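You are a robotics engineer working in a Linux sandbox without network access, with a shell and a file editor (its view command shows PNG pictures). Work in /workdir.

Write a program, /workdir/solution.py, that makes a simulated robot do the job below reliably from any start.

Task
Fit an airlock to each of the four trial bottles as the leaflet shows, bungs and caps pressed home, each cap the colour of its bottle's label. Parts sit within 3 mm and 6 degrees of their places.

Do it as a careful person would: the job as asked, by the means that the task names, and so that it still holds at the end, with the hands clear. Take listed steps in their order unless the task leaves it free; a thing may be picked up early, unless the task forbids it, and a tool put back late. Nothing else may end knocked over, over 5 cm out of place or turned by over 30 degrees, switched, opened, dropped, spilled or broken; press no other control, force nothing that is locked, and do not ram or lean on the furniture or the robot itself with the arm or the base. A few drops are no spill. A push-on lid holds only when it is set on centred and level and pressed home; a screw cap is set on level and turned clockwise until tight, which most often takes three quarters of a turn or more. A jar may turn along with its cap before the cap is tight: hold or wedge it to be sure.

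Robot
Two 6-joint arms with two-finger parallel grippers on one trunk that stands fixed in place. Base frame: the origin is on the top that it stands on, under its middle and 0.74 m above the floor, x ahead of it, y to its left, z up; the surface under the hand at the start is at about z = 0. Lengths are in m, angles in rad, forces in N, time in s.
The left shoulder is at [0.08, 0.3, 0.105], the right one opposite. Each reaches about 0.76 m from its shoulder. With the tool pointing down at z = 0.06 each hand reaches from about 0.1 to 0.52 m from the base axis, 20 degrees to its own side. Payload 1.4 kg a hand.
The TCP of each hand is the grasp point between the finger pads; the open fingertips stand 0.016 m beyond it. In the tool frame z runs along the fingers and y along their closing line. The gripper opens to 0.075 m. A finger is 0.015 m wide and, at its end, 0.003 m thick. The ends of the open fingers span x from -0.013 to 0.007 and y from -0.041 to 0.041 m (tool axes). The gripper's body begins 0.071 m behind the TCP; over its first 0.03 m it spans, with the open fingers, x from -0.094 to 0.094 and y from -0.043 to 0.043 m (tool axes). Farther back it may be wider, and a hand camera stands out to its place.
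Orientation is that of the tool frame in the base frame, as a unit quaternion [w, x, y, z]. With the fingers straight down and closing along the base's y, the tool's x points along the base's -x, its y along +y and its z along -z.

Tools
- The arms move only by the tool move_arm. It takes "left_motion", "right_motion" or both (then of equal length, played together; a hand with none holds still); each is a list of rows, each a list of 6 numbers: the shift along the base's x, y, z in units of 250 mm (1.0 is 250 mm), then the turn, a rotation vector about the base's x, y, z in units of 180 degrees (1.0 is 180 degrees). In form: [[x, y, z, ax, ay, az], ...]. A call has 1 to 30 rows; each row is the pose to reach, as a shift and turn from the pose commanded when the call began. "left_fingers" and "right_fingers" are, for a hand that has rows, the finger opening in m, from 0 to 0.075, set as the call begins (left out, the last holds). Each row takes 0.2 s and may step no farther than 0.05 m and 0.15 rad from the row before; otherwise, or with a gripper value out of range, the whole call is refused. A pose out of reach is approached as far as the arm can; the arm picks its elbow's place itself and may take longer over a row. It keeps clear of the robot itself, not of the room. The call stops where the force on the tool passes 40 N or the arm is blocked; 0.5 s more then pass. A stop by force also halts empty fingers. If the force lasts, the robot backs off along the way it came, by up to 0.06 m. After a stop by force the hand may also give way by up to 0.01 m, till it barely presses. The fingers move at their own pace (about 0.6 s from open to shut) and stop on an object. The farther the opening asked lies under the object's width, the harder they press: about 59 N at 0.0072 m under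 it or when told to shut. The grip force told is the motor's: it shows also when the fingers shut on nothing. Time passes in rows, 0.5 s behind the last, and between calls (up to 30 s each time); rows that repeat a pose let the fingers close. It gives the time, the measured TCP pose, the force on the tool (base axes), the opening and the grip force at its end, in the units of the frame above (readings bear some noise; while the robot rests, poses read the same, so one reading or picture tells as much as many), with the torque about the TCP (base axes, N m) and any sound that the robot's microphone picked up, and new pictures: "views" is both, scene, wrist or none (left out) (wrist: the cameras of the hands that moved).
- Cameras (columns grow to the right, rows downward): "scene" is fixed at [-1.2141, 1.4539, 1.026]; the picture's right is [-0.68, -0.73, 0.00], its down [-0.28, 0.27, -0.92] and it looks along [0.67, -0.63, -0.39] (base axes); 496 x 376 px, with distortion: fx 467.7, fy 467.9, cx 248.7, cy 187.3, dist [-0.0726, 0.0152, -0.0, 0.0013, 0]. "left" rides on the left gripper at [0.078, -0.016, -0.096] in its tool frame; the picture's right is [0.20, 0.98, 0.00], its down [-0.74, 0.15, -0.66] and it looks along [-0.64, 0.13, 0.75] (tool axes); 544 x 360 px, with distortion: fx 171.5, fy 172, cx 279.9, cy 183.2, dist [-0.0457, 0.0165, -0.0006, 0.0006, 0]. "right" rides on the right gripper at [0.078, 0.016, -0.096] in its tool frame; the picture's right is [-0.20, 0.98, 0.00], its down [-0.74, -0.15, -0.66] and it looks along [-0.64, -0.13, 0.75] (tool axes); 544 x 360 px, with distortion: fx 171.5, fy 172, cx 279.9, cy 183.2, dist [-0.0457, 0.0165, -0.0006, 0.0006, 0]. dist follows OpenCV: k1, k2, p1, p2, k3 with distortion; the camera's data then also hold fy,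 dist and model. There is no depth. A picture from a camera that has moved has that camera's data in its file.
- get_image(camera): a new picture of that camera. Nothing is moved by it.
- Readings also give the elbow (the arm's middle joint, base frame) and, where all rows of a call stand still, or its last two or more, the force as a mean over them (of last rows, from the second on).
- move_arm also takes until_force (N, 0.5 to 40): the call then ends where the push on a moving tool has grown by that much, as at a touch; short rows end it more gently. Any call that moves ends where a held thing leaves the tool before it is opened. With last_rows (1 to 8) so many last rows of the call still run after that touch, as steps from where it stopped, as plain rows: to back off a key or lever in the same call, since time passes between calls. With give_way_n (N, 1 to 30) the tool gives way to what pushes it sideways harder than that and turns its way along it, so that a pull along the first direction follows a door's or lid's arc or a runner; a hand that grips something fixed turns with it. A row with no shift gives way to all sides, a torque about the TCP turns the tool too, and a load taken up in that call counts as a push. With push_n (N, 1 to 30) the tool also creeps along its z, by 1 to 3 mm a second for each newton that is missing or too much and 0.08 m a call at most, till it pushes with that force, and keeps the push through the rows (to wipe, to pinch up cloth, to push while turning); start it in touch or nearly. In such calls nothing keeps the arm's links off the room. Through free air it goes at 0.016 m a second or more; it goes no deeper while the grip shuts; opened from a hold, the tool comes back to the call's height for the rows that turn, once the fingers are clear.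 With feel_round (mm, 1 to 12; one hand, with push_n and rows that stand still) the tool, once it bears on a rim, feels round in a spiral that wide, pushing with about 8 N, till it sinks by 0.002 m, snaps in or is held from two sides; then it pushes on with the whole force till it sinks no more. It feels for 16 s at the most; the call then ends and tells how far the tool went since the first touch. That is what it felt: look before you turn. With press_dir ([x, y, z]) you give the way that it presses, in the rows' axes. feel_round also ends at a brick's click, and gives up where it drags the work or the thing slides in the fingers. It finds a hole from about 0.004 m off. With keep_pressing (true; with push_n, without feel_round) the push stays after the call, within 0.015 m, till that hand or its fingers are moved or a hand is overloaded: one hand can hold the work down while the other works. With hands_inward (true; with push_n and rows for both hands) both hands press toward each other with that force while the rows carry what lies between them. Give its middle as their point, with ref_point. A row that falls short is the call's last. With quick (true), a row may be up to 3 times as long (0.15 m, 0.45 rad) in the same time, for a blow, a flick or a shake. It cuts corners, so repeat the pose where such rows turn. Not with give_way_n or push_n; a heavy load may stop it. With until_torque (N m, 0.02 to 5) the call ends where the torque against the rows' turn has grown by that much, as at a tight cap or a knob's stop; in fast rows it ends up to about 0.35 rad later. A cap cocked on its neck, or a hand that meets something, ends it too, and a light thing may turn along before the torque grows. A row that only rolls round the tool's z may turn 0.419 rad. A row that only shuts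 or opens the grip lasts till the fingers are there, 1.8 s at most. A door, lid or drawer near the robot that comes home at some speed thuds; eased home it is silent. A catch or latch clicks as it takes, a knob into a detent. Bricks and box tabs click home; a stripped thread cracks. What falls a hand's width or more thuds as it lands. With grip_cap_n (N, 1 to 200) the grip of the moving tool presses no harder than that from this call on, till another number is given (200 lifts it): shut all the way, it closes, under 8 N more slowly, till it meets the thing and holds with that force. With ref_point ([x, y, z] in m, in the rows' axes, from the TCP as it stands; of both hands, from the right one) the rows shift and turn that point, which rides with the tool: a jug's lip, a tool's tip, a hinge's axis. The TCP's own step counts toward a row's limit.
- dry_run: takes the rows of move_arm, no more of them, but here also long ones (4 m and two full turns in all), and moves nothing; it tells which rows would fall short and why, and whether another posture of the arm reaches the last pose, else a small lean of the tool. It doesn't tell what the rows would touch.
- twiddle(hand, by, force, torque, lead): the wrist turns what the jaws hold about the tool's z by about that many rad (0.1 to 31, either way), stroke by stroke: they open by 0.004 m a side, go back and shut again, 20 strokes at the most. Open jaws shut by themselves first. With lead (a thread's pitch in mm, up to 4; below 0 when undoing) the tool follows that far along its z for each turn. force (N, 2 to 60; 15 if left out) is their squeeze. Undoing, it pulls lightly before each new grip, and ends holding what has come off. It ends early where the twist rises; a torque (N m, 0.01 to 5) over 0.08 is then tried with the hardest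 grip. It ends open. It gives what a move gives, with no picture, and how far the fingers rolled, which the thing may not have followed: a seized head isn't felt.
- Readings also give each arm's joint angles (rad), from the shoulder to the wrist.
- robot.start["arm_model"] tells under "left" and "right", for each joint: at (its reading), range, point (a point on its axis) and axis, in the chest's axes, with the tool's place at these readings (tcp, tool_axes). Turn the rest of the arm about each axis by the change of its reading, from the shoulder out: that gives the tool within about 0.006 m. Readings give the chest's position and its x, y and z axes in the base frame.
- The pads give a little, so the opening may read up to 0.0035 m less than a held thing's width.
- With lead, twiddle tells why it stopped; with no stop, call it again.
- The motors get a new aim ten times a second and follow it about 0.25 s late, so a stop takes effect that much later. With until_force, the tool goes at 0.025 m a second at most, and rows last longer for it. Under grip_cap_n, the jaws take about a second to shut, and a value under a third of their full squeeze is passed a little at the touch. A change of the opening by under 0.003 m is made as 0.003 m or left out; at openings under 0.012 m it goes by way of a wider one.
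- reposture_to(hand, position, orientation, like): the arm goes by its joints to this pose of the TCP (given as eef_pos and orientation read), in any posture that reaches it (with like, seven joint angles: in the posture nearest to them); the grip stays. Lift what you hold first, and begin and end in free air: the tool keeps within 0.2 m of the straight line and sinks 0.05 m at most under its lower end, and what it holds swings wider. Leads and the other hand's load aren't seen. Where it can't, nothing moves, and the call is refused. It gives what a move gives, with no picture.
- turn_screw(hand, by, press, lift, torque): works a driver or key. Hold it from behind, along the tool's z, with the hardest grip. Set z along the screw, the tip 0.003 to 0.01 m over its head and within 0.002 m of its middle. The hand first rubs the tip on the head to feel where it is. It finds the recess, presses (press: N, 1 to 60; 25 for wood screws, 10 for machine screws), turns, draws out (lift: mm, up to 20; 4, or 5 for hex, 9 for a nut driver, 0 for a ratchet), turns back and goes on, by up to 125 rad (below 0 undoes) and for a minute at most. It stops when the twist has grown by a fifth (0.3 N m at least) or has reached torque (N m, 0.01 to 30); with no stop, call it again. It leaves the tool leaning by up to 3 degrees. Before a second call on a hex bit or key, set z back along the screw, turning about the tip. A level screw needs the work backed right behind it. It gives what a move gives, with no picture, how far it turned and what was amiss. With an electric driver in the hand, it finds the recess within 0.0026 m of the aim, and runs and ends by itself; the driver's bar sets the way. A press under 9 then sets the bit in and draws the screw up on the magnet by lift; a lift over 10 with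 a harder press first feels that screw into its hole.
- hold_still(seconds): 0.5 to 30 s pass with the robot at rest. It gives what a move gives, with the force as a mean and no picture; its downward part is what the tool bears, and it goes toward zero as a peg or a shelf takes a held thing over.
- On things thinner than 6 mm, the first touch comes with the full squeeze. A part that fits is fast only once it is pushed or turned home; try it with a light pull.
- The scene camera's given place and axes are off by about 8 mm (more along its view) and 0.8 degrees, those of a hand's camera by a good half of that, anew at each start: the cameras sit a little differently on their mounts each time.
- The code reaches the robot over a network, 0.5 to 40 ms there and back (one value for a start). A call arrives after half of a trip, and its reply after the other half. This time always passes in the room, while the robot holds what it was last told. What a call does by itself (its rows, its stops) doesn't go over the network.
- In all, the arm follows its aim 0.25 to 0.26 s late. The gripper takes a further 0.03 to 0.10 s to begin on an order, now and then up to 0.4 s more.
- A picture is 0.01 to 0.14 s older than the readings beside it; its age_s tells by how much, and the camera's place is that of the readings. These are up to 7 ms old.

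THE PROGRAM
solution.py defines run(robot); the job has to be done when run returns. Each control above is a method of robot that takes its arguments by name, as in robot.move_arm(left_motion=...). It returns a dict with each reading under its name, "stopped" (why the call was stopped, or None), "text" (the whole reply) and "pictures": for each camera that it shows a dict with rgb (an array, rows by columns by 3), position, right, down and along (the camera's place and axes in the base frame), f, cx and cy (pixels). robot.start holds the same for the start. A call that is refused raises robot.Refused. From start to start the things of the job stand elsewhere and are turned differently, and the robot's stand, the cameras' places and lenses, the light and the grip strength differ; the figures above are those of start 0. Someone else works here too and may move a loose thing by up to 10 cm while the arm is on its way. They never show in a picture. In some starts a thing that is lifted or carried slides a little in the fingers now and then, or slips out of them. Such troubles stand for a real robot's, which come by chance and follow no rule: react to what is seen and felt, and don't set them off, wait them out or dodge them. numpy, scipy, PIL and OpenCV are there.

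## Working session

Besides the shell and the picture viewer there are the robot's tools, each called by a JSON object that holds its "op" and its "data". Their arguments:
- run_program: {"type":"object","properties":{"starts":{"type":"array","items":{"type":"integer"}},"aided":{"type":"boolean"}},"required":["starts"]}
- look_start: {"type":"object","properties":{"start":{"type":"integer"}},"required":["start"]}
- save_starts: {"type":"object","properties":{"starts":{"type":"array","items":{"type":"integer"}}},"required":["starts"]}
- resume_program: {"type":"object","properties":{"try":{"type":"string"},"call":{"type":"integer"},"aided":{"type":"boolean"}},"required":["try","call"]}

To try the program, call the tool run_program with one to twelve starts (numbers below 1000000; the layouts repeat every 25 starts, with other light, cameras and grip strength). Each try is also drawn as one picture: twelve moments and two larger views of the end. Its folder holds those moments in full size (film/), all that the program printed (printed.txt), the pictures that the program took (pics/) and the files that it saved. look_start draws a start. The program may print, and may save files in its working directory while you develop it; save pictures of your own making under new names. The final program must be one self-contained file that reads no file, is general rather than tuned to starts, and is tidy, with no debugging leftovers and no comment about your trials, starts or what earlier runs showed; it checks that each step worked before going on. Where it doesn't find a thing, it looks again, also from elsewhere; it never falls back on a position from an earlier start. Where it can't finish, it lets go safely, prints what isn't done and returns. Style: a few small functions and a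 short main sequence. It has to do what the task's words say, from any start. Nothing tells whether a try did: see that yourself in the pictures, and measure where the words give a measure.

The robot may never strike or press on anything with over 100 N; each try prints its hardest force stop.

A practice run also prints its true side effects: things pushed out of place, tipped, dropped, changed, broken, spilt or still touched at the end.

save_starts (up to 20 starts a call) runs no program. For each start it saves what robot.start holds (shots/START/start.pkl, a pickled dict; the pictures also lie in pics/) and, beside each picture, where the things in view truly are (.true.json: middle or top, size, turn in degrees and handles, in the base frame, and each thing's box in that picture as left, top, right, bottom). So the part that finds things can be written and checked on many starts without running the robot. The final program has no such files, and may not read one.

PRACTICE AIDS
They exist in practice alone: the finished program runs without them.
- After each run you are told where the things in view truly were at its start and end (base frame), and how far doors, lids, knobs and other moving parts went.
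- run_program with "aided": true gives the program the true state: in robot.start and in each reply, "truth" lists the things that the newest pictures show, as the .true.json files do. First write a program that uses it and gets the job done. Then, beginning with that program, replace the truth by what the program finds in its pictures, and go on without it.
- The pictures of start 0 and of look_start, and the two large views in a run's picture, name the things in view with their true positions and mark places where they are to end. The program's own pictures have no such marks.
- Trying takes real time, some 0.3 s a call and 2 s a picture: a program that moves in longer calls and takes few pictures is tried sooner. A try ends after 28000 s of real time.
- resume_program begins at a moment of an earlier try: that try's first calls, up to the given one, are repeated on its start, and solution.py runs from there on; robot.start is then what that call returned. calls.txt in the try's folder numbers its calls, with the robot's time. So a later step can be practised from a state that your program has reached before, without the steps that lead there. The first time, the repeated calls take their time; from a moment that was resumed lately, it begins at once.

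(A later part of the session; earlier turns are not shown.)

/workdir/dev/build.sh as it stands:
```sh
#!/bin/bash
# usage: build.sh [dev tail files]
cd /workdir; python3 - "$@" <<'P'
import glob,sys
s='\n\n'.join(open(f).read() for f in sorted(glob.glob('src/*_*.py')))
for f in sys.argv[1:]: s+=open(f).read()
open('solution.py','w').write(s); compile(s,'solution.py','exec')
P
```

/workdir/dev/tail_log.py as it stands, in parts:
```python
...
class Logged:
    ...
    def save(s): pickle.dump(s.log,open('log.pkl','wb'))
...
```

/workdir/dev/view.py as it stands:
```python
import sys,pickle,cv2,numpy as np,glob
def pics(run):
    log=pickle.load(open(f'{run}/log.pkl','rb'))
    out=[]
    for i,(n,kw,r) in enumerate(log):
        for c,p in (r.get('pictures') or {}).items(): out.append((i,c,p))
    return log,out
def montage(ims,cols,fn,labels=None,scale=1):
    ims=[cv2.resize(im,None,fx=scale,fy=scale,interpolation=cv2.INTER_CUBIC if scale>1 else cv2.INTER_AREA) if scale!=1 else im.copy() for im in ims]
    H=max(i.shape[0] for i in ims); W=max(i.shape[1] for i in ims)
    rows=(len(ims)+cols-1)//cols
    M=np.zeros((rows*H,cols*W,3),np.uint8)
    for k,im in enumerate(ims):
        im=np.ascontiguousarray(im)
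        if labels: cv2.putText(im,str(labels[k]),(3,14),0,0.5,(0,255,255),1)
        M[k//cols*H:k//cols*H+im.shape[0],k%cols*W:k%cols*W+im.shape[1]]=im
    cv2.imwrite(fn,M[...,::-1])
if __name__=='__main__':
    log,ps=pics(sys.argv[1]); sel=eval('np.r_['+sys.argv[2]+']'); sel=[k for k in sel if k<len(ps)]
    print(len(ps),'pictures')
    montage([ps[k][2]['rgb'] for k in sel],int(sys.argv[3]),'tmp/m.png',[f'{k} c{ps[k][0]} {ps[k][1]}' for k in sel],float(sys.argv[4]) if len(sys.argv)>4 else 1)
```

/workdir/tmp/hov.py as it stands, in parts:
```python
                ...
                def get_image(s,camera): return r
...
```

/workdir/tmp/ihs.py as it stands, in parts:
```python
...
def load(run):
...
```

{"op": "run_program", "data": {"starts": [400,401,402,403,404,405,406,407,408,409,410,411]}}

```text
start 400: the program ran to its end; ended at 1206 s after 624 calls; force stops 0; side effects: none; picture: runs/039_start400/film.png
truly, at the start (base frame, m): airlock body middle [0.222, 0.349, 0.026], turned 114.0 degrees; inner cup middle [0.2, -0.14, 0.028], turned -4.0 degrees; airlock body middle [0.388, 0.338, 0.026], turned 116.0 degrees; inner cup middle [0.216, -0.195, 0.028], turned 38.0 degrees; airlock body middle [0.491, 0.381, 0.026], turned -9.0 degrees; inner cup middle [0.372, -0.251, 0.028], turned -95.0 degrees; airlock body middle [0.525, 0.288, 0.046], turned -82.0 degrees; inner cup middle [0.273, -0.201, 0.028], turned 163.0 degrees; bored bung middle [0.17, 0.3, 0.016], turned -94.0 degrees; red airlock cap middle [0.484, -0.393, 0.013], turned -30.0 degrees; bored bung middle [0.261, 0.232, 0.025], turned 80.0 degrees; yellow airlock cap middle [0.277, -0.386, 0.015], turned 110.0 degrees; bored bung middle [0.325, 0.375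, 0.025], turned 72.0 degrees; green airlock cap middle [0.278, -0.292, 0.017], turned -125.0 degrees; bored bung middle [0.349, 0.279, 0.025], turned 17.0 degrees; blue airlock cap middle [0.369, -0.335, 0.017], turned -32.0 degrees
truly, at the end (base frame, m): airlock body middle [0.295, 0.04, 0.181], turned 52.0 degrees; inner cup middle [0.295, -0.04, 0.197], turned 27.0 degrees; airlock body middle [0.295, 0.12, 0.181], turned 63.0 degrees; inner cup middle [0.295, 0.041, 0.197], turned 87.0 degrees; airlock body middle [0.295, -0.04, 0.181], turned 77.0 degrees; inner cup middle [0.294, -0.12, 0.197], turned -106.0 degrees; airlock body middle [0.295, -0.12, 0.181], turned -155.0 degrees; inner cup middle [0.295, 0.119, 0.197], turned 144.0 degrees; bored bung middle [0.295, 0.12, 0.146], turned 1.0 degrees; red airlock cap middle [0.295, 0.12, 0.224], turned 128.0 degrees; bored bung middle [0.295, -0.04, 0.146], turned 88.0 degrees; yellow airlock cap middle [0.295, 0.04, 0.224], turned -88.0 degrees; bored bung middle [0.295, -0.12, 0.146], turned 9.0 degrees; green airlock cap middle [0.295, -0.04, 0.224], turned -34.0 degrees; bored bung middle [0.295, 0.04, 0.146], turned 30.0 degrees; blue airlock cap middle [0.295, -0.12, 0.224], turned 35.0 degrees
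the bung is not where it was seen

start 401: the program ran to its end; ended at 1233 s after 634 calls; force stops 0; side effects: none; picture: runs/039_start401/film.png
truly, at the start (base frame, m): airlock body middle [0.395, 0.275, 0.056], turned -90.0 degrees; inner cup middle [0.306, -0.349, 0.01], turned -177.0 degrees; airlock body middle [0.328, 0.407, 0.026], turned 2.0 degrees; inner cup middle [0.514, -0.315, 0.028], turned 51.0 degrees; airlock body middle [0.498, 0.44, 0.046], turned -153.0 degrees; inner cup middle [0.541, -0.235, 0.01], turned -93.0 degrees; airlock body middle [0.348, 0.328, 0.026], turned -6.0 degrees; inner cup middle [0.466, -0.301, 0.028], turned 178.0 degrees; bored bung middle [0.494, 0.38, 0.025], turned 150.0 degrees; red airlock cap middle [0.316, -0.231, 0.017], turned -146.0 degrees; bored bung middle [0.298, 0.356, 0.025], turned 89.0 degrees; yellow airlock cap middle [0.197, -0.086, 0.017], turned -115.0 degrees; green airlock cap middle [0.247, -0.242, 0.017], turned -116.0 degrees; bored bung middle [0.421, 0.409, 0.025], turned 25.0 degrees; blue airlock cap middle [0.391, -0.188, 0.017], turned -166.0 degrees; black work board middle [0.355, 0.05, 0.018], turned -90.0 degrees
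truly, at the end (base frame, m): airlock body middle [0.295, 0.01, 0.181], turned -93.0 degrees; inner cup middle [0.295, 0.171, 0.197], turned 52.0 degrees; airlock body middle [0.295, 0.09, 0.181], turned 146.0 degrees; inner cup middle [0.295, 0.011, 0.197], turned 112.0 degrees; airlock body middle [0.295, -0.07, 0.181], turned 180.0 degrees; inner cup middle [0.294, 0.09, 0.197], turned -36.0 degrees; airlock body middle [0.295, 0.17, 0.181], turned 69.0 degrees; inner cup middle [0.296, -0.07, 0.197], turned -103.0 degrees; bored bung middle [0.295, 0.09, 0.146], turned -16.0 degrees; red airlock cap middle [0.295, 0.17, 0.224], turned -160.0 degrees; bored bung middle [0.295, 0.17, 0.146], turned -7.0 degrees; yellow airlock cap middle [0.295, 0.09, 0.224], turned -174.0 degrees; bored bung middle [0.295, -0.07, 0.146], turned -55.0 degrees; green airlock cap middle [0.295, 0.01, 0.224], turned -15.0 degrees; bored bung middle [0.295, 0.01, 0.146], turned -114.0 degrees; blue airlock cap middle [0.295, -0.07, 0.224], turned -148.0 degrees

start 402: the program ran to its end; ended at 1349 s after 659 calls; force stops 0; side effects: none; picture: runs/039_start402/film.png
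truly, at the start (base frame, m): airlock body middle [0.395, 0.225, 0.056], turned -90.0 degrees; inner cup middle [0.357, -0.373, 0.028], turned 55.0 degrees; airlock body middle [0.362, 0.352, 0.026], turned 14.0 degrees; inner cup middle [0.506, -0.399, 0.01], turned 179.0 degrees; airlock body middle [0.32, 0.272, 0.026], turned 77.0 degrees; inner cup middle [0.228, -0.354, 0.028], turned -77.0 degrees; airlock body middle [0.529, 0.258, 0.017], turned -78.0 degrees; inner cup middle [0.433, -0.359, 0.028], turned 91.0 degrees; bored bung middle [0.213, 0.205, 0.025], turned 45.0 degrees; red airlock cap middle [0.409, -0.299, 0.017], turned 176.0 degrees; bored bung middle [0.458, 0.354, 0.025], turned -39.0 degrees; yellow airlock cap middle [0.523, -0.329, 0.014], turned 87.0 degrees; bored bung middle [0.219, 0.127, 0.025], turned 179.0 degrees; green airlock cap middle [0.206, -0.127, 0.017], turned 124.0 degrees; bored bung middle [0.222, 0.348, 0.025], turned 47.0 degrees; blue airlock cap middle [0.303, -0.3, 0.017], turned 17.0 degrees
truly, at the end (base frame, m): airlock body middle [0.295, -0.12, 0.181], turned -65.0 degrees; airlock body middle [0.295, -0.04, 0.181], turned 72.0 degrees; inner cup middle [0.296, 0.12, 0.197], turned 147.0 degrees; airlock body middle [0.295, 0.04, 0.181], turned -163.0 degrees; inner cup middle [0.295, 0.04, 0.197], turned 22.0 degrees; airlock body middle [0.295, 0.12, 0.181], turned 156.0 degrees; bored bung middle [0.295, -0.12, 0.146], turned -34.0 degrees; red airlock cap middle [0.295, 0.12, 0.224], turned 174.0 degrees; bored bung middle [0.295, -0.04, 0.146], turned -142.0 degrees; yellow airlock cap middle [0.295, 0.04, 0.224], turned 160.0 degrees; bored bung middle [0.295, 0.12, 0.146], turned 85.0 degrees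; green airlock cap middle [0.295, -0.04, 0.224], turned -169.0 degrees; bored bung middle [0.295, 0.04, 0.146], turned 6.0 degrees; blue airlock cap middle [0.295, -0.12, 0.224], turned 32.0 degrees
the bung is not where it was seen
the right arm was held up: stopped in row 9 (right hand): the held thing left the tool; the commanded pose is now the measured one

start 403: the program ran to its end; ended at 1239 s after 632 calls; force stops 0; side effects: none; picture: runs/039_start403/film.png
truly, at the start (base frame, m): airlock body middle [0.523, 0.321, 0.046], turned 179.0 degrees; airlock body middle [0.338, 0.347, 0.026], turned 140.0 degrees; airlock body middle [0.206, 0.267, 0.026], turned -40.0 degrees; inner cup middle [0.416, -0.353, 0.01], turned -6.0 degrees; airlock body middle [0.453, 0.383, 0.026], turned -99.0 degrees; inner cup middle [0.415, -0.218, 0.028], turned -52.0 degrees; bored bung middle [0.271, 0.452, 0.015], turned 172.0 degrees; red airlock cap middle [0.399, -0.278, 0.017], turned 115.0 degrees; bored bung middle [0.389, 0.457, 0.016], turned 128.0 degrees; yellow airlock cap middle [0.33, -0.315, 0.017], turned -84.0 degrees; bored bung middle [0.261, 0.27, 0.025], turned -5.0 degrees; bored bung middle [0.222, 0.427, 0.025], turned -94.0 degrees; blue airlock cap middle [0.314, -0.179, 0.017], turned 102.0 degrees; black work board middle [0.355, 0.05, 0.018], turned -90.0 degrees; yeast trial stand middle [0.295, 0.05, 0.078], turned -90.0 degrees; airlock leaflet middle [0.625, 0.05, 0.133], turned -90.0 degrees
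truly, at the end (base frame, m): airlock body middle [0.295, 0.17, 0.181], turned 42.0 degrees; airlock body middle [0.295, 0.01, 0.181], turned 47.0 degrees; inner cup middle [0.295, 0.09, 0.197], turned -79.0 degrees; airlock body middle [0.295, -0.07, 0.181], turned 75.0 degrees; inner cup middle [0.294, 0.171, 0.197], turned 55.0 degrees; airlock body middle [0.295, 0.09, 0.181], turned 83.0 degrees; inner cup middle [0.294, 0.009, 0.197], turned 106.0 degrees; bored bung middle [0.295, 0.17, 0.146], turned -18.0 degrees; red airlock cap middle [0.295, 0.17, 0.224], turned 112.0 degrees; bored bung middle [0.295, 0.01, 0.146], turned -63.0 degrees; yellow airlock cap middle [0.295, 0.09, 0.224], turned -17.0 degrees; bored bung middle [0.295, 0.09, 0.146], turned -18.0 degrees; green airlock cap middle [0.295, 0.01, 0.224], turned 102.0 degrees; blue airlock cap middle [0.295, -0.07, 0.224], turned 27.0 degrees; yeast trial stand middle [0.295, 0.05, 0.078], turned -90.0 degrees
the left arm was held up: the fingers came down on something

start 404: the program ran to its end; ended at 1295 s after 659 calls; force stops 0; side effects: none; picture: runs/039_start404/film.png
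truly, at the start (base frame, m): airlock body middle [0.254, 0.222, 0.026], turned -47.0 degrees; inner cup middle [0.393, -0.339, 0.028], turned -88.0 degrees; airlock body middle [0.48, 0.294, 0.026], turned 65.0 degrees; inner cup middle [0.535, -0.311, 0.01], turned 83.0 degrees; airlock body middle [0.336, 0.184, 0.026], turned 2.0 degrees; inner cup middle [0.317, -0.326, 0.028], turned -143.0 degrees; airlock body middle [0.418, 0.334, 0.025], turned -14.0 degrees; inner cup middle [0.462, -0.375, 0.028], turned -46.0 degrees; bored bung middle [0.325, 0.352, 0.015], turned -12.0 degrees; red airlock cap middle [0.339, -0.41, 0.017], turned -113.0 degrees; bored bung middle [0.333, 0.264, 0.025], turned -124.0 degrees; yellow airlock cap middle [0.201, -0.216, 0.017], turned 92.0 degrees; green airlock cap middle [0.418, -0.437, 0.014], turned -18.0 degrees; bored bung middle [0.236, 0.325, 0.025], turned -55.0 degrees; blue airlock cap middle [0.235, -0.336, 0.017], turned 36.0 degrees; yeast trial stand middle [0.295, -0.05, 0.078], turned -90.0 degrees
truly, at the end (base frame, m): airlock body middle [0.295, -0.01, 0.181], turned 76.0 degrees; inner cup middle [0.295, 0.069, 0.197], turned 43.0 degrees; airlock body middle [0.295, 0.07, 0.181], turned 5.0 degrees; inner cup middle [0.295, -0.01, 0.197], turned -111.0 degrees; airlock body middle [0.295, -0.09, 0.181], turned -74.0 degrees; bored bung middle [0.295, -0.01, 0.146], turned 130.0 degrees; red airlock cap middle [0.295, 0.07, 0.224], turned -56.0 degrees; bored bung middle [0.295, -0.09, 0.146], turned -134.0 degrees; yellow airlock cap middle [0.295, -0.01, 0.224], turned 176.0 degrees; bored bung middle [0.295, 0.07, 0.146], turned -142.0 degrees; bored bung middle [0.295, -0.17, 0.146],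 turned -50.0 degrees; yeast trial stand middle [0.295, -0.05, 0.078], turned -90.0 degrees

start 405: the program ran to its end; ended at 1195 s after 608 calls; force stops 0; side effects: none; picture: runs/039_start405/film.png
truly, at the start (base frame, m): airlock body middle [0.242, 0.317, 0.026], turned -70.0 degrees; inner cup middle [0.218, -0.206, 0.028], turned 117.0 degrees; airlock body middle [0.335, 0.317, 0.026], turned -100.0 degrees; inner cup middle [0.392, -0.414, 0.028], turned 98.0 degrees; airlock body middle [0.465, 0.175, 0.056], turned -90.0 degrees; inner cup middle [0.454, -0.317, 0.028], turned 108.0 degrees; airlock body middle [0.36, 0.207, 0.037], turned -25.0 degrees; inner cup middle [0.286, -0.35, 0.028], turned -15.0 degrees; bored bung middle [0.544, 0.324, 0.015], turned -84.0 degrees; red airlock cap middle [0.377, -0.281, 0.017], turned 135.0 degrees; bored bung middle [0.282, 0.213, 0.025], turned 2.0 degrees; yellow airlock cap middle [0.452, -0.441, 0.013], turned -34.0 degrees; bored bung middle [0.46, 0.323, 0.025], turned 108.0 degrees; green airlock cap middle [0.247, -0.41, 0.017], turned -168.0 degrees; bored bung middle [0.341, 0.236, 0.025], turned 147.0 degrees; blue airlock cap middle [0.464, -0.375, 0.017], turned 13.0 degrees
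truly, at the end (base frame, m): airlock body middle [0.295, 0.07, 0.181], turned 109.0 degrees; inner cup middle [0.296, 0.07, 0.197], turned 165.0 degrees; airlock body middle [0.295, -0.09, 0.181], turned 79.0 degrees; inner cup middle [0.295, -0.089, 0.197], turned -82.0 degrees; airlock body middle [0.295, -0.17, 0.181], turned -55.0 degrees; inner cup middle [0.295, -0.167, 0.197], turned -112.0 degrees; airlock body middle [0.295, -0.01, 0.181], turned -171.0 degrees; inner cup middle [0.295, -0.01, 0.197], turned 27.0 degrees; bored bung middle [0.295, 0.07, 0.146], turned -64.0 degrees; red airlock cap middle [0.295, 0.07, 0.224], turned 106.0 degrees; bored bung middle [0.295, -0.17, 0.146], turned 19.0 degrees; yellow airlock cap middle [0.295, -0.01, 0.224], turned 131.0 degrees; bored bung middle [0.295, -0.09, 0.146], turned 39.0 degrees; green airlock cap middle [0.295, -0.09, 0.224], turned -137.0 degrees; bored bung middle [0.295, -0.01, 0.146], turned 170.0 degrees; blue airlock cap middle [0.295, -0.17, 0.224], turned -40.0 degrees
the body is not where it was seen

start 406: the program ran to its end; ended at 1178 s after 600 calls; force stops 0; side effects: none; picture: runs/039_start406/film.png
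truly, at the start (base frame, m): airlock body middle [0.215, 0.416, 0.026], turned 65.0 degrees; inner cup middle [0.387, -0.19, 0.028], turned 146.0 degrees; airlock body middle [0.306, 0.408, 0.026], turned 3.0 degrees; inner cup middle [0.309, -0.18, 0.028], turned -85.0 degrees; inner cup middle [0.286, -0.224, 0.028], turned 163.0 degrees; airlock body middle [0.497, 0.368, 0.026], turned -120.0 degrees; inner cup middle [0.218, -0.064, 0.028], turned 59.0 degrees; bored bung middle [0.364, 0.448, 0.015], turned -148.0 degrees; red airlock cap middle [0.465, -0.175, 0.017], turned -90.0 degrees; bored bung middle [0.329, 0.291, 0.025], turned -101.0 degrees; yellow airlock cap middle [0.243, -0.32, 0.017], turned 39.0 degrees; bored bung middle [0.417, 0.459, 0.016], turned -180.0 degrees; green airlock cap middle [0.483, -0.296, 0.017], turned -144.0 degrees; bored bung middle [0.201, 0.161, 0.025], turned -71.0 degrees; blue airlock cap middle [0.404, -0.253, 0.017], turned -128.0 degrees; black work board middle [0.355, 0.05, 0.018], turned -90.0 degrees
truly, at the end (base frame, m): airlock body middle [0.295, 0.01, 0.181], turned 75.0 degrees; inner cup middle [0.295, -0.071, 0.197], turned -173.0 degrees; airlock body middle [0.295, -0.07, 0.181], turned 93.0 degrees; inner cup middle [0.297, 0.09, 0.197], turned -136.0 degrees; airlock body middle [0.295, 0.17, 0.181], turned -84.0 degrees; inner cup middle [0.295, 0.01, 0.197], turned -157.0 degrees; airlock body middle [0.295, 0.09, 0.181], turned 0.0 degrees; inner cup middle [0.296, 0.17, 0.197], turned 100.0 degrees; bored bung middle [0.295, 0.09, 0.146], turned 167.0 degrees; red airlock cap middle [0.295, 0.17, 0.224], turned 53.0 degrees; bored bung middle [0.295, 0.01, 0.146], turned -19.0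 degrees; yellow airlock cap middle [0.295, 0.09, 0.224], turned 159.0 degrees; bored bung middle [0.295, 0.17, 0.146], turned -167.0 degrees; green airlock cap middle [0.295, 0.01, 0.224], turned -82.0 degrees; bored bung middle [0.295, -0.07, 0.146], turned -150.0 degrees; blue airlock cap middle [0.295, -0.07, 0.224], turned -64.0 degrees
the left arm was held up: the fingers came down on something

start 407: the program ran to its end; ended at 1213 s after 616 calls; force stops 0; side effects: none; picture: runs/039_start407/film.png
truly, at the start (base frame, m): airlock body middle [0.206, 0.414, 0.026], turned -1.0 degrees; inner cup middle [0.198, -0.063, 0.028], turned 65.0 degrees; airlock body middle [0.421, 0.402, 0.026], turned -47.0 degrees; inner cup middle [0.275, -0.302, 0.028], turned 121.0 degrees; airlock body middle [0.465, 0.275, 0.056], turned -90.0 degrees; inner cup middle [0.407, -0.189, 0.028], turned 139.0 degrees; airlock body middle [0.321, 0.285, 0.026], turned -10.0 degrees; inner cup middle [0.229, -0.185, 0.028], turned -166.0 degrees; bored bung middle [0.259, 0.294, 0.025], turned 163.0 degrees; red airlock cap middle [0.208, -0.127, 0.017], turned -43.0 degrees; bored bung middle [0.281, 0.375, 0.025], turned -109.0 degrees; yellow airlock cap middle [0.41, -0.308, 0.017], turned -179.0 degrees; bored bung middle [0.537, 0.304, 0.015], turned 91.0 degrees; green airlock cap middle [0.511, -0.235, 0.017], turned -25.0 degrees; bored bung middle [0.466, 0.399, 0.025], turned 147.0 degrees; blue airlock cap middle [0.225, -0.233, 0.017], turned -96.0 degrees
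truly, at the end (base frame, m): airlock body middle [0.295, 0.01, 0.181], turned -5.0 degrees; inner cup middle [0.294, 0.169, 0.197], turned 56.0 degrees; airlock body middle [0.295, 0.09, 0.181], turned -121.0 degrees; inner cup middle [0.295, -0.07, 0.197], turned 160.0 degrees; airlock body middle [0.295, -0.07, 0.181], turned -38.0 degrees; inner cup middle [0.295, 0.011, 0.197], turned 133.0 degrees; airlock body middle [0.295, 0.17, 0.181], turned 45.0 degrees; inner cup middle [0.295, 0.09, 0.197], turned -176.0 degrees; bored bung middle [0.295, -0.07, 0.146], turned 124.0 degrees; red airlock cap middle [0.295, 0.17, 0.224], turned -90.0 degrees; bored bung middle [0.295, 0.01, 0.146], turned 113.0 degrees; yellow airlock cap middle [0.295, 0.09, 0.224], turned -142.0 degrees; bored bung middle [0.295, 0.09, 0.146], turned 98.0 degrees; green airlock cap middle [0.295, 0.01, 0.224], turned -50.0 degrees; bored bung middle [0.295, 0.17, 0.146], turned 137.0 degrees; blue airlock cap middle [0.295, -0.07, 0.224], turned -111.0 degrees
the bung is not where it was seen

start 408: the program ran to its end; ended at 1258 s after 649 calls; force stops 0; side effects: none; picture: runs/039_start408/film.png
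truly, at the start (base frame, m): airlock body middle [0.396, 0.44, 0.046], turned -76.0 degrees; inner cup middle [0.2, -0.083, 0.028], turned 47.0 degrees; airlock body middle [0.176, 0.296, 0.017], turned 96.0 degrees; inner cup middle [0.327, -0.323, 0.028], turned -25.0 degrees; airlock body middle [0.471, 0.424, 0.026], turned -42.0 degrees; inner cup middle [0.244, -0.179, 0.028], turned -180.0 degrees; airlock body middle [0.564, 0.417, 0.017], turned 142.0 degrees; inner cup middle [0.322, -0.2, 0.028], turned 106.0 degrees; bored bung middle [0.235, 0.393, 0.025], turned -6.0 degrees; red airlock cap middle [0.395, -0.315, 0.017], turned 1.0 degrees; bored bung middle [0.323, 0.352, 0.025], turned -1.0 degrees; yellow airlock cap middle [0.238, -0.27, 0.017], turned 68.0 degrees; bored bung middle [0.22, 0.333, 0.025], turned -51.0 degrees; green airlock cap middle [0.487, -0.185, 0.017], turned -160.0 degrees; bored bung middle [0.305, 0.445, 0.016], turned -6.0 degrees; blue airlock cap middle [0.501, -0.288, 0.017], turned -20.0 degrees
truly, at the end (base frame, m): airlock body middle [0.295, -0.07, 0.181], turned -97.0 degrees; inner cup middle [0.295, 0.169, 0.197], turned 38.0 degrees; airlock body middle [0.295, 0.17, 0.181], turned -169.0 degrees; inner cup middle [0.295, -0.07, 0.197], turned 65.0 degrees; airlock body middle [0.295, 0.01, 0.181], turned 111.0 degrees; inner cup middle [0.296, 0.089, 0.197], turned 167.0 degrees; airlock body middle [0.295, 0.09, 0.181], turned 145.0 degrees; inner cup middle [0.295, 0.009, 0.197], turned 176.0 degrees; bored bung middle [0.295, 0.09, 0.146], turned -149.0 degrees; red airlock cap middle [0.295, 0.17, 0.224], turned 33.0 degrees; bored bung middle [0.295, 0.01, 0.146], turned -100.0 degrees; yellow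 airlock cap middle [0.295, 0.09, 0.224], turned -178.0 degrees; bored bung middle [0.295, -0.07, 0.146], turned -153.0 degrees; green airlock cap middle [0.295, 0.01, 0.224], turned -104.0 degrees; bored bung middle [0.295, 0.17, 0.146], turned -151.0 degrees; blue airlock cap middle [0.295, -0.07, 0.224], turned -32.0 degrees
the cap is not where it was seen

start 409: the program ran to its end; ended at 1266 s after 648 calls; force stops 0; side effects: none; picture: runs/039_start409/film.png
truly, at the start (base frame, m): airlock body middle [0.474, 0.402, 0.026], turned -136.0 degrees; inner cup middle [0.206, 0.152, 0.028], turned -149.0 degrees; airlock body middle [0.328, 0.413, 0.026], turned -48.0 degrees; inner cup middle [0.319, -0.215, 0.028], turned 97.0 degrees; airlock body middle [0.256, 0.424, 0.026], turned -103.0 degrees; inner cup middle [0.166, -0.067, 0.01], turned 89.0 degrees; airlock body middle [0.566, 0.368, 0.017], turned -47.0 degrees; inner cup middle [0.447, -0.315, 0.028], turned 139.0 degrees; bored bung middle [0.226, 0.308, 0.025], turned -46.0 degrees; red airlock cap middle [0.371, -0.227, 0.017], turned 84.0 degrees; bored bung middle [0.373, 0.487, 0.016], turned -145.0 degrees; yellow airlock cap middle [0.348, -0.304, 0.017], turned -118.0 degrees; bored bung middle [0.284, 0.283, 0.025], turned 169.0 degrees; green airlock cap middle [0.248, -0.312, 0.017], turned 151.0 degrees; bored bung middle [0.294, 0.351, 0.025], turned 24.0 degrees; blue airlock cap middle [0.455, -0.237, 0.017], turned 135.0 degrees
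truly, at the end (base frame, m): airlock body middle [0.295, -0.07, 0.181], turned 106.0 degrees; airlock body middle [0.295, 0.09, 0.181], turned -104.0 degrees; inner cup middle [0.295, 0.089, 0.197], turned 164.0 degrees; airlock body middle [0.295, 0.01, 0.181], turned 77.0 degrees; inner cup middle [0.295, 0.17, 0.197], turned -129.0 degrees; airlock body middle [0.295, 0.17, 0.181], turned -139.0 degrees; bored bung middle [0.295, -0.07, 0.146], turned -90.0 degrees; red airlock cap middle [0.295, 0.17, 0.224], turned 70.0 degrees; bored bung middle [0.295, 0.17, 0.146], turned 90.0 degrees; yellow airlock cap middle [0.295, 0.09, 0.224], turned -79.0 degrees; bored bung middle [0.295, 0.09, 0.146], turned -98.0 degrees; green airlock cap middle [0.295, 0.01, 0.224], turned -140.0 degrees; bored bung middle [0.295, 0.01, 0.146], turned 7.0 degrees; blue airlock cap middle [0.295, -0.07, 0.224], turned -171.0 degrees; yeast trial stand middle [0.295, 0.05, 0.078], turned -90.0 degrees; black work board middle [0.355, 0.05, 0.018], turned -90.0 degrees

start 410: the program ran to its end; ended at 1157 s after 590 calls; force stops 0; side effects: none; picture: runs/039_start410/film.png
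truly, at the start (base frame, m): airlock body middle [0.273, 0.188, 0.026], turned -3.0 degrees; inner cup middle [0.449, -0.421, 0.028], turned 4.0 degrees; airlock body middle [0.188, 0.2, 0.046], turned -27.0 degrees; airlock body middle [0.465, 0.175, 0.056], turned -90.0 degrees; inner cup middle [0.229, -0.396, 0.028], turned 78.0 degrees; airlock body middle [0.396, 0.293, 0.026], turned 115.0 degrees; inner cup middle [0.246, -0.455, 0.019], turned 146.0 degrees; bored bung middle [0.338, 0.319, 0.025], turned -166.0 degrees; red airlock cap middle [0.304, -0.38, 0.017], turned 158.0 degrees; bored bung middle [0.543, 0.263, 0.015], turned 99.0 degrees; yellow airlock cap middle [0.369, -0.444, 0.013], turned -19.0 degrees; bored bung middle [0.254, 0.319, 0.025], turned 66.0 degrees; green airlock cap middle [0.461, -0.295, 0.017], turned 109.0 degrees; bored bung middle [0.442, 0.362, 0.016], turned -170.0 degrees; blue airlock cap middle [0.393, -0.301, 0.017], turned 79.0 degrees; yeast trial stand middle [0.295, -0.05, 0.078], turned -90.0 degrees
truly, at the end (base frame, m): airlock body middle [0.295, 0.07, 0.181], turned 95.0 degrees; inner cup middle [0.295, -0.172, 0.197], turned 103.0 degrees; airlock body middle [0.295, -0.17, 0.181], turned -32.0 degrees; inner cup middle [0.296, 0.069, 0.197], turned -56.0 degrees; airlock body middle [0.295, -0.09, 0.181], turned -83.0 degrees; inner cup middle [0.294, -0.09, 0.197], turned -133.0 degrees; airlock body middle [0.295, -0.01, 0.181], turned 10.0 degrees; inner cup middle [0.295, -0.01, 0.197], turned -94.0 degrees; bored bung middle [0.295, -0.17, 0.146], turned 177.0 degrees; red airlock cap middle [0.295, 0.07, 0.224], turned -172.0 degrees; bored bung middle [0.295, 0.07, 0.146], turned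 109.0 degrees; yellow airlock cap middle [0.295, -0.01, 0.224], turned 143.0 degrees; bored bung middle [0.295, -0.09, 0.146], turned 78.0 degrees; green airlock cap middle [0.295, -0.09, 0.224], turned 177.0 degrees; bored bung middle [0.295, -0.01, 0.146], turned 69.0 degrees; blue airlock cap middle [0.295, -0.17, 0.224], turned 121.0 degrees

start 411: the program ran to its end; ended at 1230 s after 622 calls; force stops 0; side effects: none; picture: runs/039_start411/film.png
truly, at the start (base frame, m): airlock body middle [0.21, 0.321, 0.026], turned 35.0 degrees; inner cup middle [0.173, -0.115, 0.028], turned 73.0 degrees; airlock body middle [0.272, 0.307, 0.026], turned 66.0 degrees; inner cup middle [0.235, -0.403, 0.01], turned 171.0 degrees; airlock body middle [0.46, 0.48, 0.017], turned 163.0 degrees; inner cup middle [0.177, -0.407, 0.01], turned 173.0 degrees; airlock body middle [0.49, 0.313, 0.017], turned 122.0 degrees; inner cup middle [0.243, -0.235, 0.028], turned -36.0 degrees; bored bung middle [0.483, 0.259, 0.015], turned -97.0 degrees; red airlock cap middle [0.475, -0.326, 0.014], turned 162.0 degrees; bored bung middle [0.117, 0.106, 0.016], turned -83.0 degrees; yellow airlock cap middle [0.402, -0.23, 0.017], turned -71.0 degrees; bored bung middle [0.291, 0.248, 0.025], turned 0.0 degrees; green airlock cap middle [0.403, -0.348, 0.017], turned 153.0 degrees; bored bung middle [0.237, 0.403, 0.015], turned 171.0 degrees; blue airlock cap middle [0.289, -0.319, 0.017], turned -13.0 degrees
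truly, at the end (base frame, m): airlock body middle [0.245, -0.04, 0.181], turned 66.0 degrees; inner cup middle [0.245, -0.04, 0.197], turned 83.0 degrees; airlock body middle [0.245, -0.12, 0.181], turned 49.0 degrees; inner cup middle [0.246, 0.12, 0.197], turned -118.0 degrees; airlock body middle [0.245, 0.04, 0.181], turned -8.0 degrees; inner cup middle [0.247, 0.039, 0.197], turned -37.0 degrees; airlock body middle [0.245, 0.12, 0.181], turned -27.0 degrees; inner cup middle [0.245, -0.121, 0.197], turned -26.0 degrees; bored bung middle [0.245, 0.12, 0.146], turned -178.0 degrees; red airlock cap middle [0.245, 0.12, 0.224], turned -127.0 degrees; bored bung middle [0.245, 0.04, 0.146], turned 117.0 degrees; yellow airlock cap middle [0.245, 0.04, 0.224], turned 1.0 degrees; bored bung middle [0.245, -0.12, 0.146], turned 1.0 degrees; green airlock cap middle [0.245, -0.04, 0.224], turned -144.0 degrees; bored bung middle [0.245, -0.04, 0.146], turned 49.0 degrees; blue airlock cap middle [0.245, -0.12, 0.224], turned 66.0 degrees
```

```bash
cd /workdir; ls runs/039_start405; sed -n '1p;300,303p' runs/039_start405/calls.txt | cut -c1-420; ls runs/039_start405/pics | wc -l; ls runs/039_start405/pics | sed -n 100,104p; grep -c leant runs/039*/calls.txt | tr '\n' ' '
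```

```text
calls.txt
film
film.png
pics
printed.txt
solution.py
1 1.1 s move_arm
300 598.5 s move_arm
301 605.0 s move_arm
302 605.0 s get_image
303 605.2 s get_image
184
280_left.png
284_left.json
284_left.png
296_right.json
296_right.png
runs/039_start400/calls.txt:0 runs/039_start401/calls.txt:0 runs/039_start402/calls.txt:0 runs/039_start403/calls.txt:0 runs/039_start404/calls.txt:0 runs/039_start405/calls.txt:0 runs/039_start406/calls.txt:0 runs/039_start407/calls.txt:0 runs/039_start408/calls.txt:0 runs/039_start409/calls.txt:0 runs/039_start410/calls.txt:0 runs/039_start411/calls.txt:0 
```

```bash
cd /workdir && export PYTHONPATH=dev:$PYTHONPATH && python3 - <<'E'
import pickle,glob
for r in sorted(glob.glob('runs/03[78]*')):
    log=pickle.load(open(r+'/log.pkl','rb')); n=[(i,k) for i,(a,b,c) in enumerate(log) for k in c if 'lean' in k or 'leant' in str(c.get('text',''))]
    if n: print(r,len(n),n[:2])
E
ls runs/039_start405/pics | grep png | tail -52 | tr '\n' ' '; cat tmp/show.py | cut -c1-250
```

```text
runs/037_start320 27 [(286, 'stopped'), (286, 'text')]
222_left.png 235_right.png 240_left.png 253_right.png 254_left.png 268_right.png 272_left.png 276_left.png 278_left.png 280_left.png 284_left.png 296_right.png 297_left.png 308_right.png 314_left.png 325_left.png 327_left.png 332_left.png 345_right.png 346_left.png 364_left.png 369_right.png 383_left.png 384_right.png 399_right.png 404_right.png 414_left.png 415_right.png 442_right.png 446_right.png 455_left.png 456_right.png 475_right.png 504_right.png 508_right.png 519_left.png 520_right.png 539_left.png 542_right.png 555_left.png 556_right.png 572_right.png 583_left.png 584_right.png 598_right.png 610_left.png 611_right.png 621_left.png 622_right.png 637_right.png 649_left.png 650_right.png import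 sys; sys.path.insert(0,'dev')
from view import *
ims=[];lab=[]
for a in sys.argv[3:]:
    run,ns=a.split(':'); log=pickle.load(open(glob.glob('runs/'+run.replace('_','_start'))[0]+'/log.pkl','rb'))
    for n in map(int,ns.split(',')):
        while log[n][0]!='get_image': n-=1
        ims.append(log[n][2]['pictures'][log[n][1]['camera']]['rgb']); lab.append(f'{run} c{n} {log[n][1]["camera"]}')
montage(ims,int(sys.argv[1]),'tmp/m.png',lab,float(sys.argv[2]))
```

```bash
cd /workdir && wc -l runs/039_start405/calls.txt; grep get_image runs/039_start405/calls.txt | tail -52 | awk '{printf "%s:%s ",$1,$2}'; echo; ls runs/039_start405/pics | grep -c png; cat runs/039_start405/pics/327_left.json | tr -d ' \n' | cut -c1-400
```

```text
608 runs/039_start405/calls.txt
189:363.1 201:382.7 205:391.4 217:422.9 218:423.1 231:445.6 235:453.2 238:462.1 240:464.7 242:467.4 246:474.8 257:504.1 258:504.2 268:521.5 273:539.6 284:561.2 286:565.0 290:570.8 302:605.0 303:605.2 321:636.0 325:647.0 338:680.8 339:681.0 354:710.4 358:723.9 368:750.2 369:750.4 394:793.6 398:803.6 407:824.1 408:824.3 426:855.0 454:894.2 458:901.8 469:925.4 470:925.7 488:957.0 491:963.1 503:987.0 504:987.2 520:1013.8 530:1040.4 531:1040.7 545:1066.7 556:1095.8 557:1096.0 567:1112.3 568:1112.5 583:1138.4 594:1164.7 595:1164.9 
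92
{"position":[0.1773,0.2941,0.1316],"right":[0.5045,0.846,0.1727],"down":[0.2685,-0.3439,0.8999],"along":[0.8206,-0.4075,-0.4006],"f":171.5,"cx":279.9,"cy":183.2,"fy":172.0,"dist":[-0.0457,0.0165,-0.0006,0.0006,0],"model":"radial","age_s":0.044}
```

```bash
cd /workdir && cp solution.py final_v9.py && cat > dev/probe.py <<'E'
def run(robot):
    seen = {}
    for reply in [robot.start] + [robot.get_image(camera=c) for c in ("scene", "left", "right")]:
        for t in reply.get("truth") or []:
            if t["centre"][2] > 0.14:
                seen[t["name"], round(t["centre"][1] / 0.04)] = t
    print(*[f'{t["name"].split()[-1]} {[round(1000 * c) for c in t["centre"]]} t{t["tilt"]};' for t in seen.values() if "bung" not in t["name"]])
E
cp dev/probe.py solution.py
python3 - <<'E'
from PIL import Image
im=Image.open('/workdir/runs/039_start405/pics/399_right.png'); im.resize((1088,720),Image.BICUBIC).save('/workdir/tmp/m.png')
E
```

```text
(no output)
```

View /workdir/tmp/m.png

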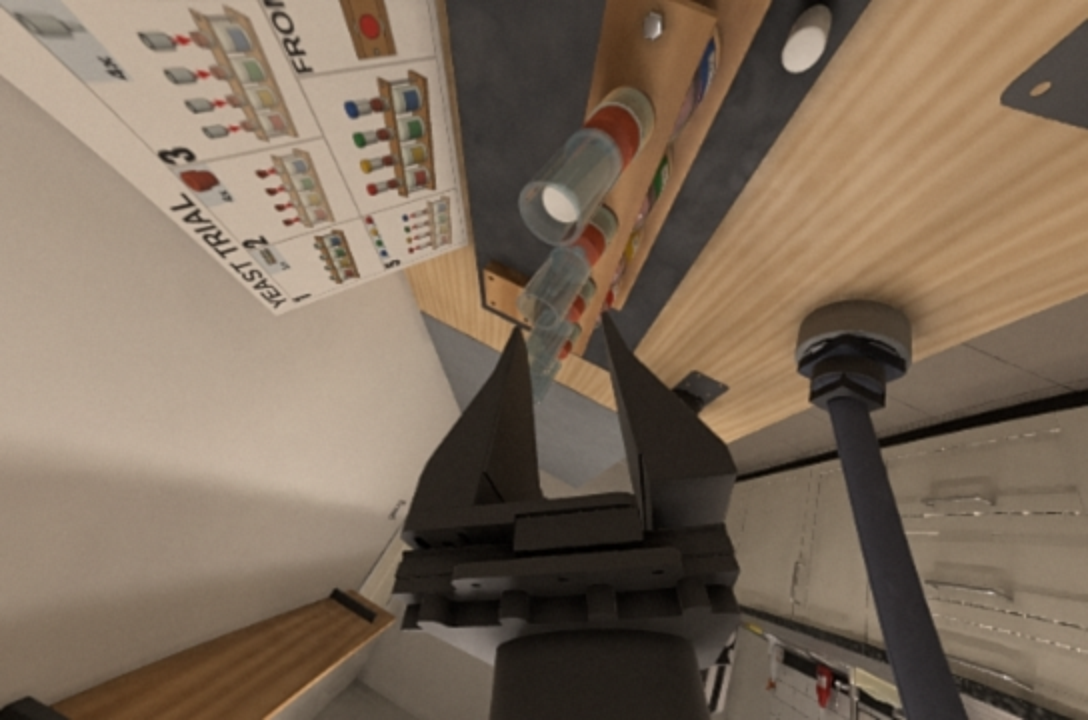

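{"op": "resume_program", "data": {"try": "039_start405", "call": 504, "aided": true}}

```text
start 405: the program ran to its end; ended at 987 s after 3 calls; force stops 0; side effects: air cap3 is still touched; picture: runs/040_start405/film.png
truly, at the start (base frame, m): airlock body middle [0.242, 0.317, 0.026], turned -70.0 degrees; inner cup middle [0.218, -0.206, 0.028], turned 117.0 degrees; airlock body middle [0.335, 0.317, 0.026], turned -100.0 degrees; inner cup middle [0.392, -0.414, 0.028], turned 98.0 degrees; airlock body middle [0.465, 0.175, 0.056], turned -90.0 degrees; inner cup middle [0.454, -0.317, 0.028], turned 108.0 degrees; airlock body middle [0.36, 0.207, 0.037], turned -25.0 degrees; inner cup middle [0.286, -0.35, 0.028], turned -15.0 degrees; bored bung middle [0.544, 0.324, 0.015], turned -84.0 degrees; red airlock cap middle [0.377, -0.281, 0.017], turned 135.0 degrees; bored bung middle [0.282, 0.213, 0.025], turned 2.0 degrees; yellow airlock cap middle [0.452, -0.441, 0.013], turned -34.0 degrees; bored bung middle [0.46, 0.323, 0.025], turned 108.0 degrees; green airlock cap middle [0.247, -0.41, 0.017], turned -168.0 degrees; bored bung middle [0.341, 0.236, 0.025], turned 147.0 degrees; blue airlock cap middle [0.464, -0.375, 0.017], turned 13.0 degrees
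truly, at the end (base frame, m): airlock body middle [0.295, 0.07, 0.181], turned 110.0 degrees; inner cup middle [0.295, 0.07, 0.197], turned 165.0 degrees; airlock body middle [0.295, -0.09, 0.181], turned 79.0 degrees; inner cup middle [0.295, -0.089, 0.197], turned -82.0 degrees; airlock body middle [0.295, -0.17, 0.181], turned -55.0 degrees; inner cup middle [0.295, -0.169, 0.197], turned -112.0 degrees; airlock body middle [0.295, -0.01, 0.181], turned -171.0 degrees; inner cup middle [0.295, -0.01, 0.197], turned 27.0 degrees; bored bung middle [0.295, 0.07, 0.146], turned -64.0 degrees; red airlock cap middle [0.377, -0.281, 0.017], turned 135.0 degrees; bored bung middle [0.295, -0.17, 0.146], turned 19.0 degrees; yellow airlock cap middle [0.452, -0.441, 0.013], turned -34.0 degrees; bored bung middle [0.295, -0.09, 0.146], turned 39.0 degrees; green airlock cap middle [0.247, -0.41, 0.017], turned -168.0 degrees; bored bung middle [0.295, -0.01, 0.146], turned 170.0 degrees; blue airlock cap middle [0.294, -0.17, 0.245], turned -40.0 degrees
body [295, 70, 181] t0; cup [295, 70, 197] t0; body [295, -90, 181] t0; cup [295, -89, 197] t0; body [295, -170, 181] t0; cup [295, -169, 197] t0; body [295, -10, 181] t0; cup [295, -10, 197] t0; cap [294, -170, 245] t1;
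```

```bash
cd /workdir && dev/build.sh && md5sum solution.py final_v9.py && cat dev/probe.py && ls runs | tail -5 && wc -l src/*.py
```

```text
d50a025d4174c575987b5c5598e606ab  solution.py
d50a025d4174c575987b5c5598e606ab  final_v9.py
def run(robot):
    seen = {}
    for reply in [robot.start] + [robot.get_image(camera=c) for c in ("scene", "left", "right")]:
        for t in reply.get("truth") or []:
            if t["centre"][2] > 0.14:
                seen[t["name"], round(t["centre"][1] / 0.04)] = t
    print(*[f'{t["name"].split()[-1]} {[round(1000 * c) for c in t["centre"]]} t{t["tilt"]};' for t in seen.values() if "bung" not in t["name"]])
039_start408
039_start409
039_start410
039_start411
040_start405
  136 src/a_geometry.py
  125 src/b_shapes.py
  241 src/c_vision.py
  262 src/d_parts.py
  230 src/e_arms.py
   62 src/f_routes.py
   28 src/g_survey.py
  110 src/h_grasps.py
  148 src/i_bench.py
  253 src/j_skills.py
   72 src/k_checks.py
   95 src/l_main.py
 1762 total
```

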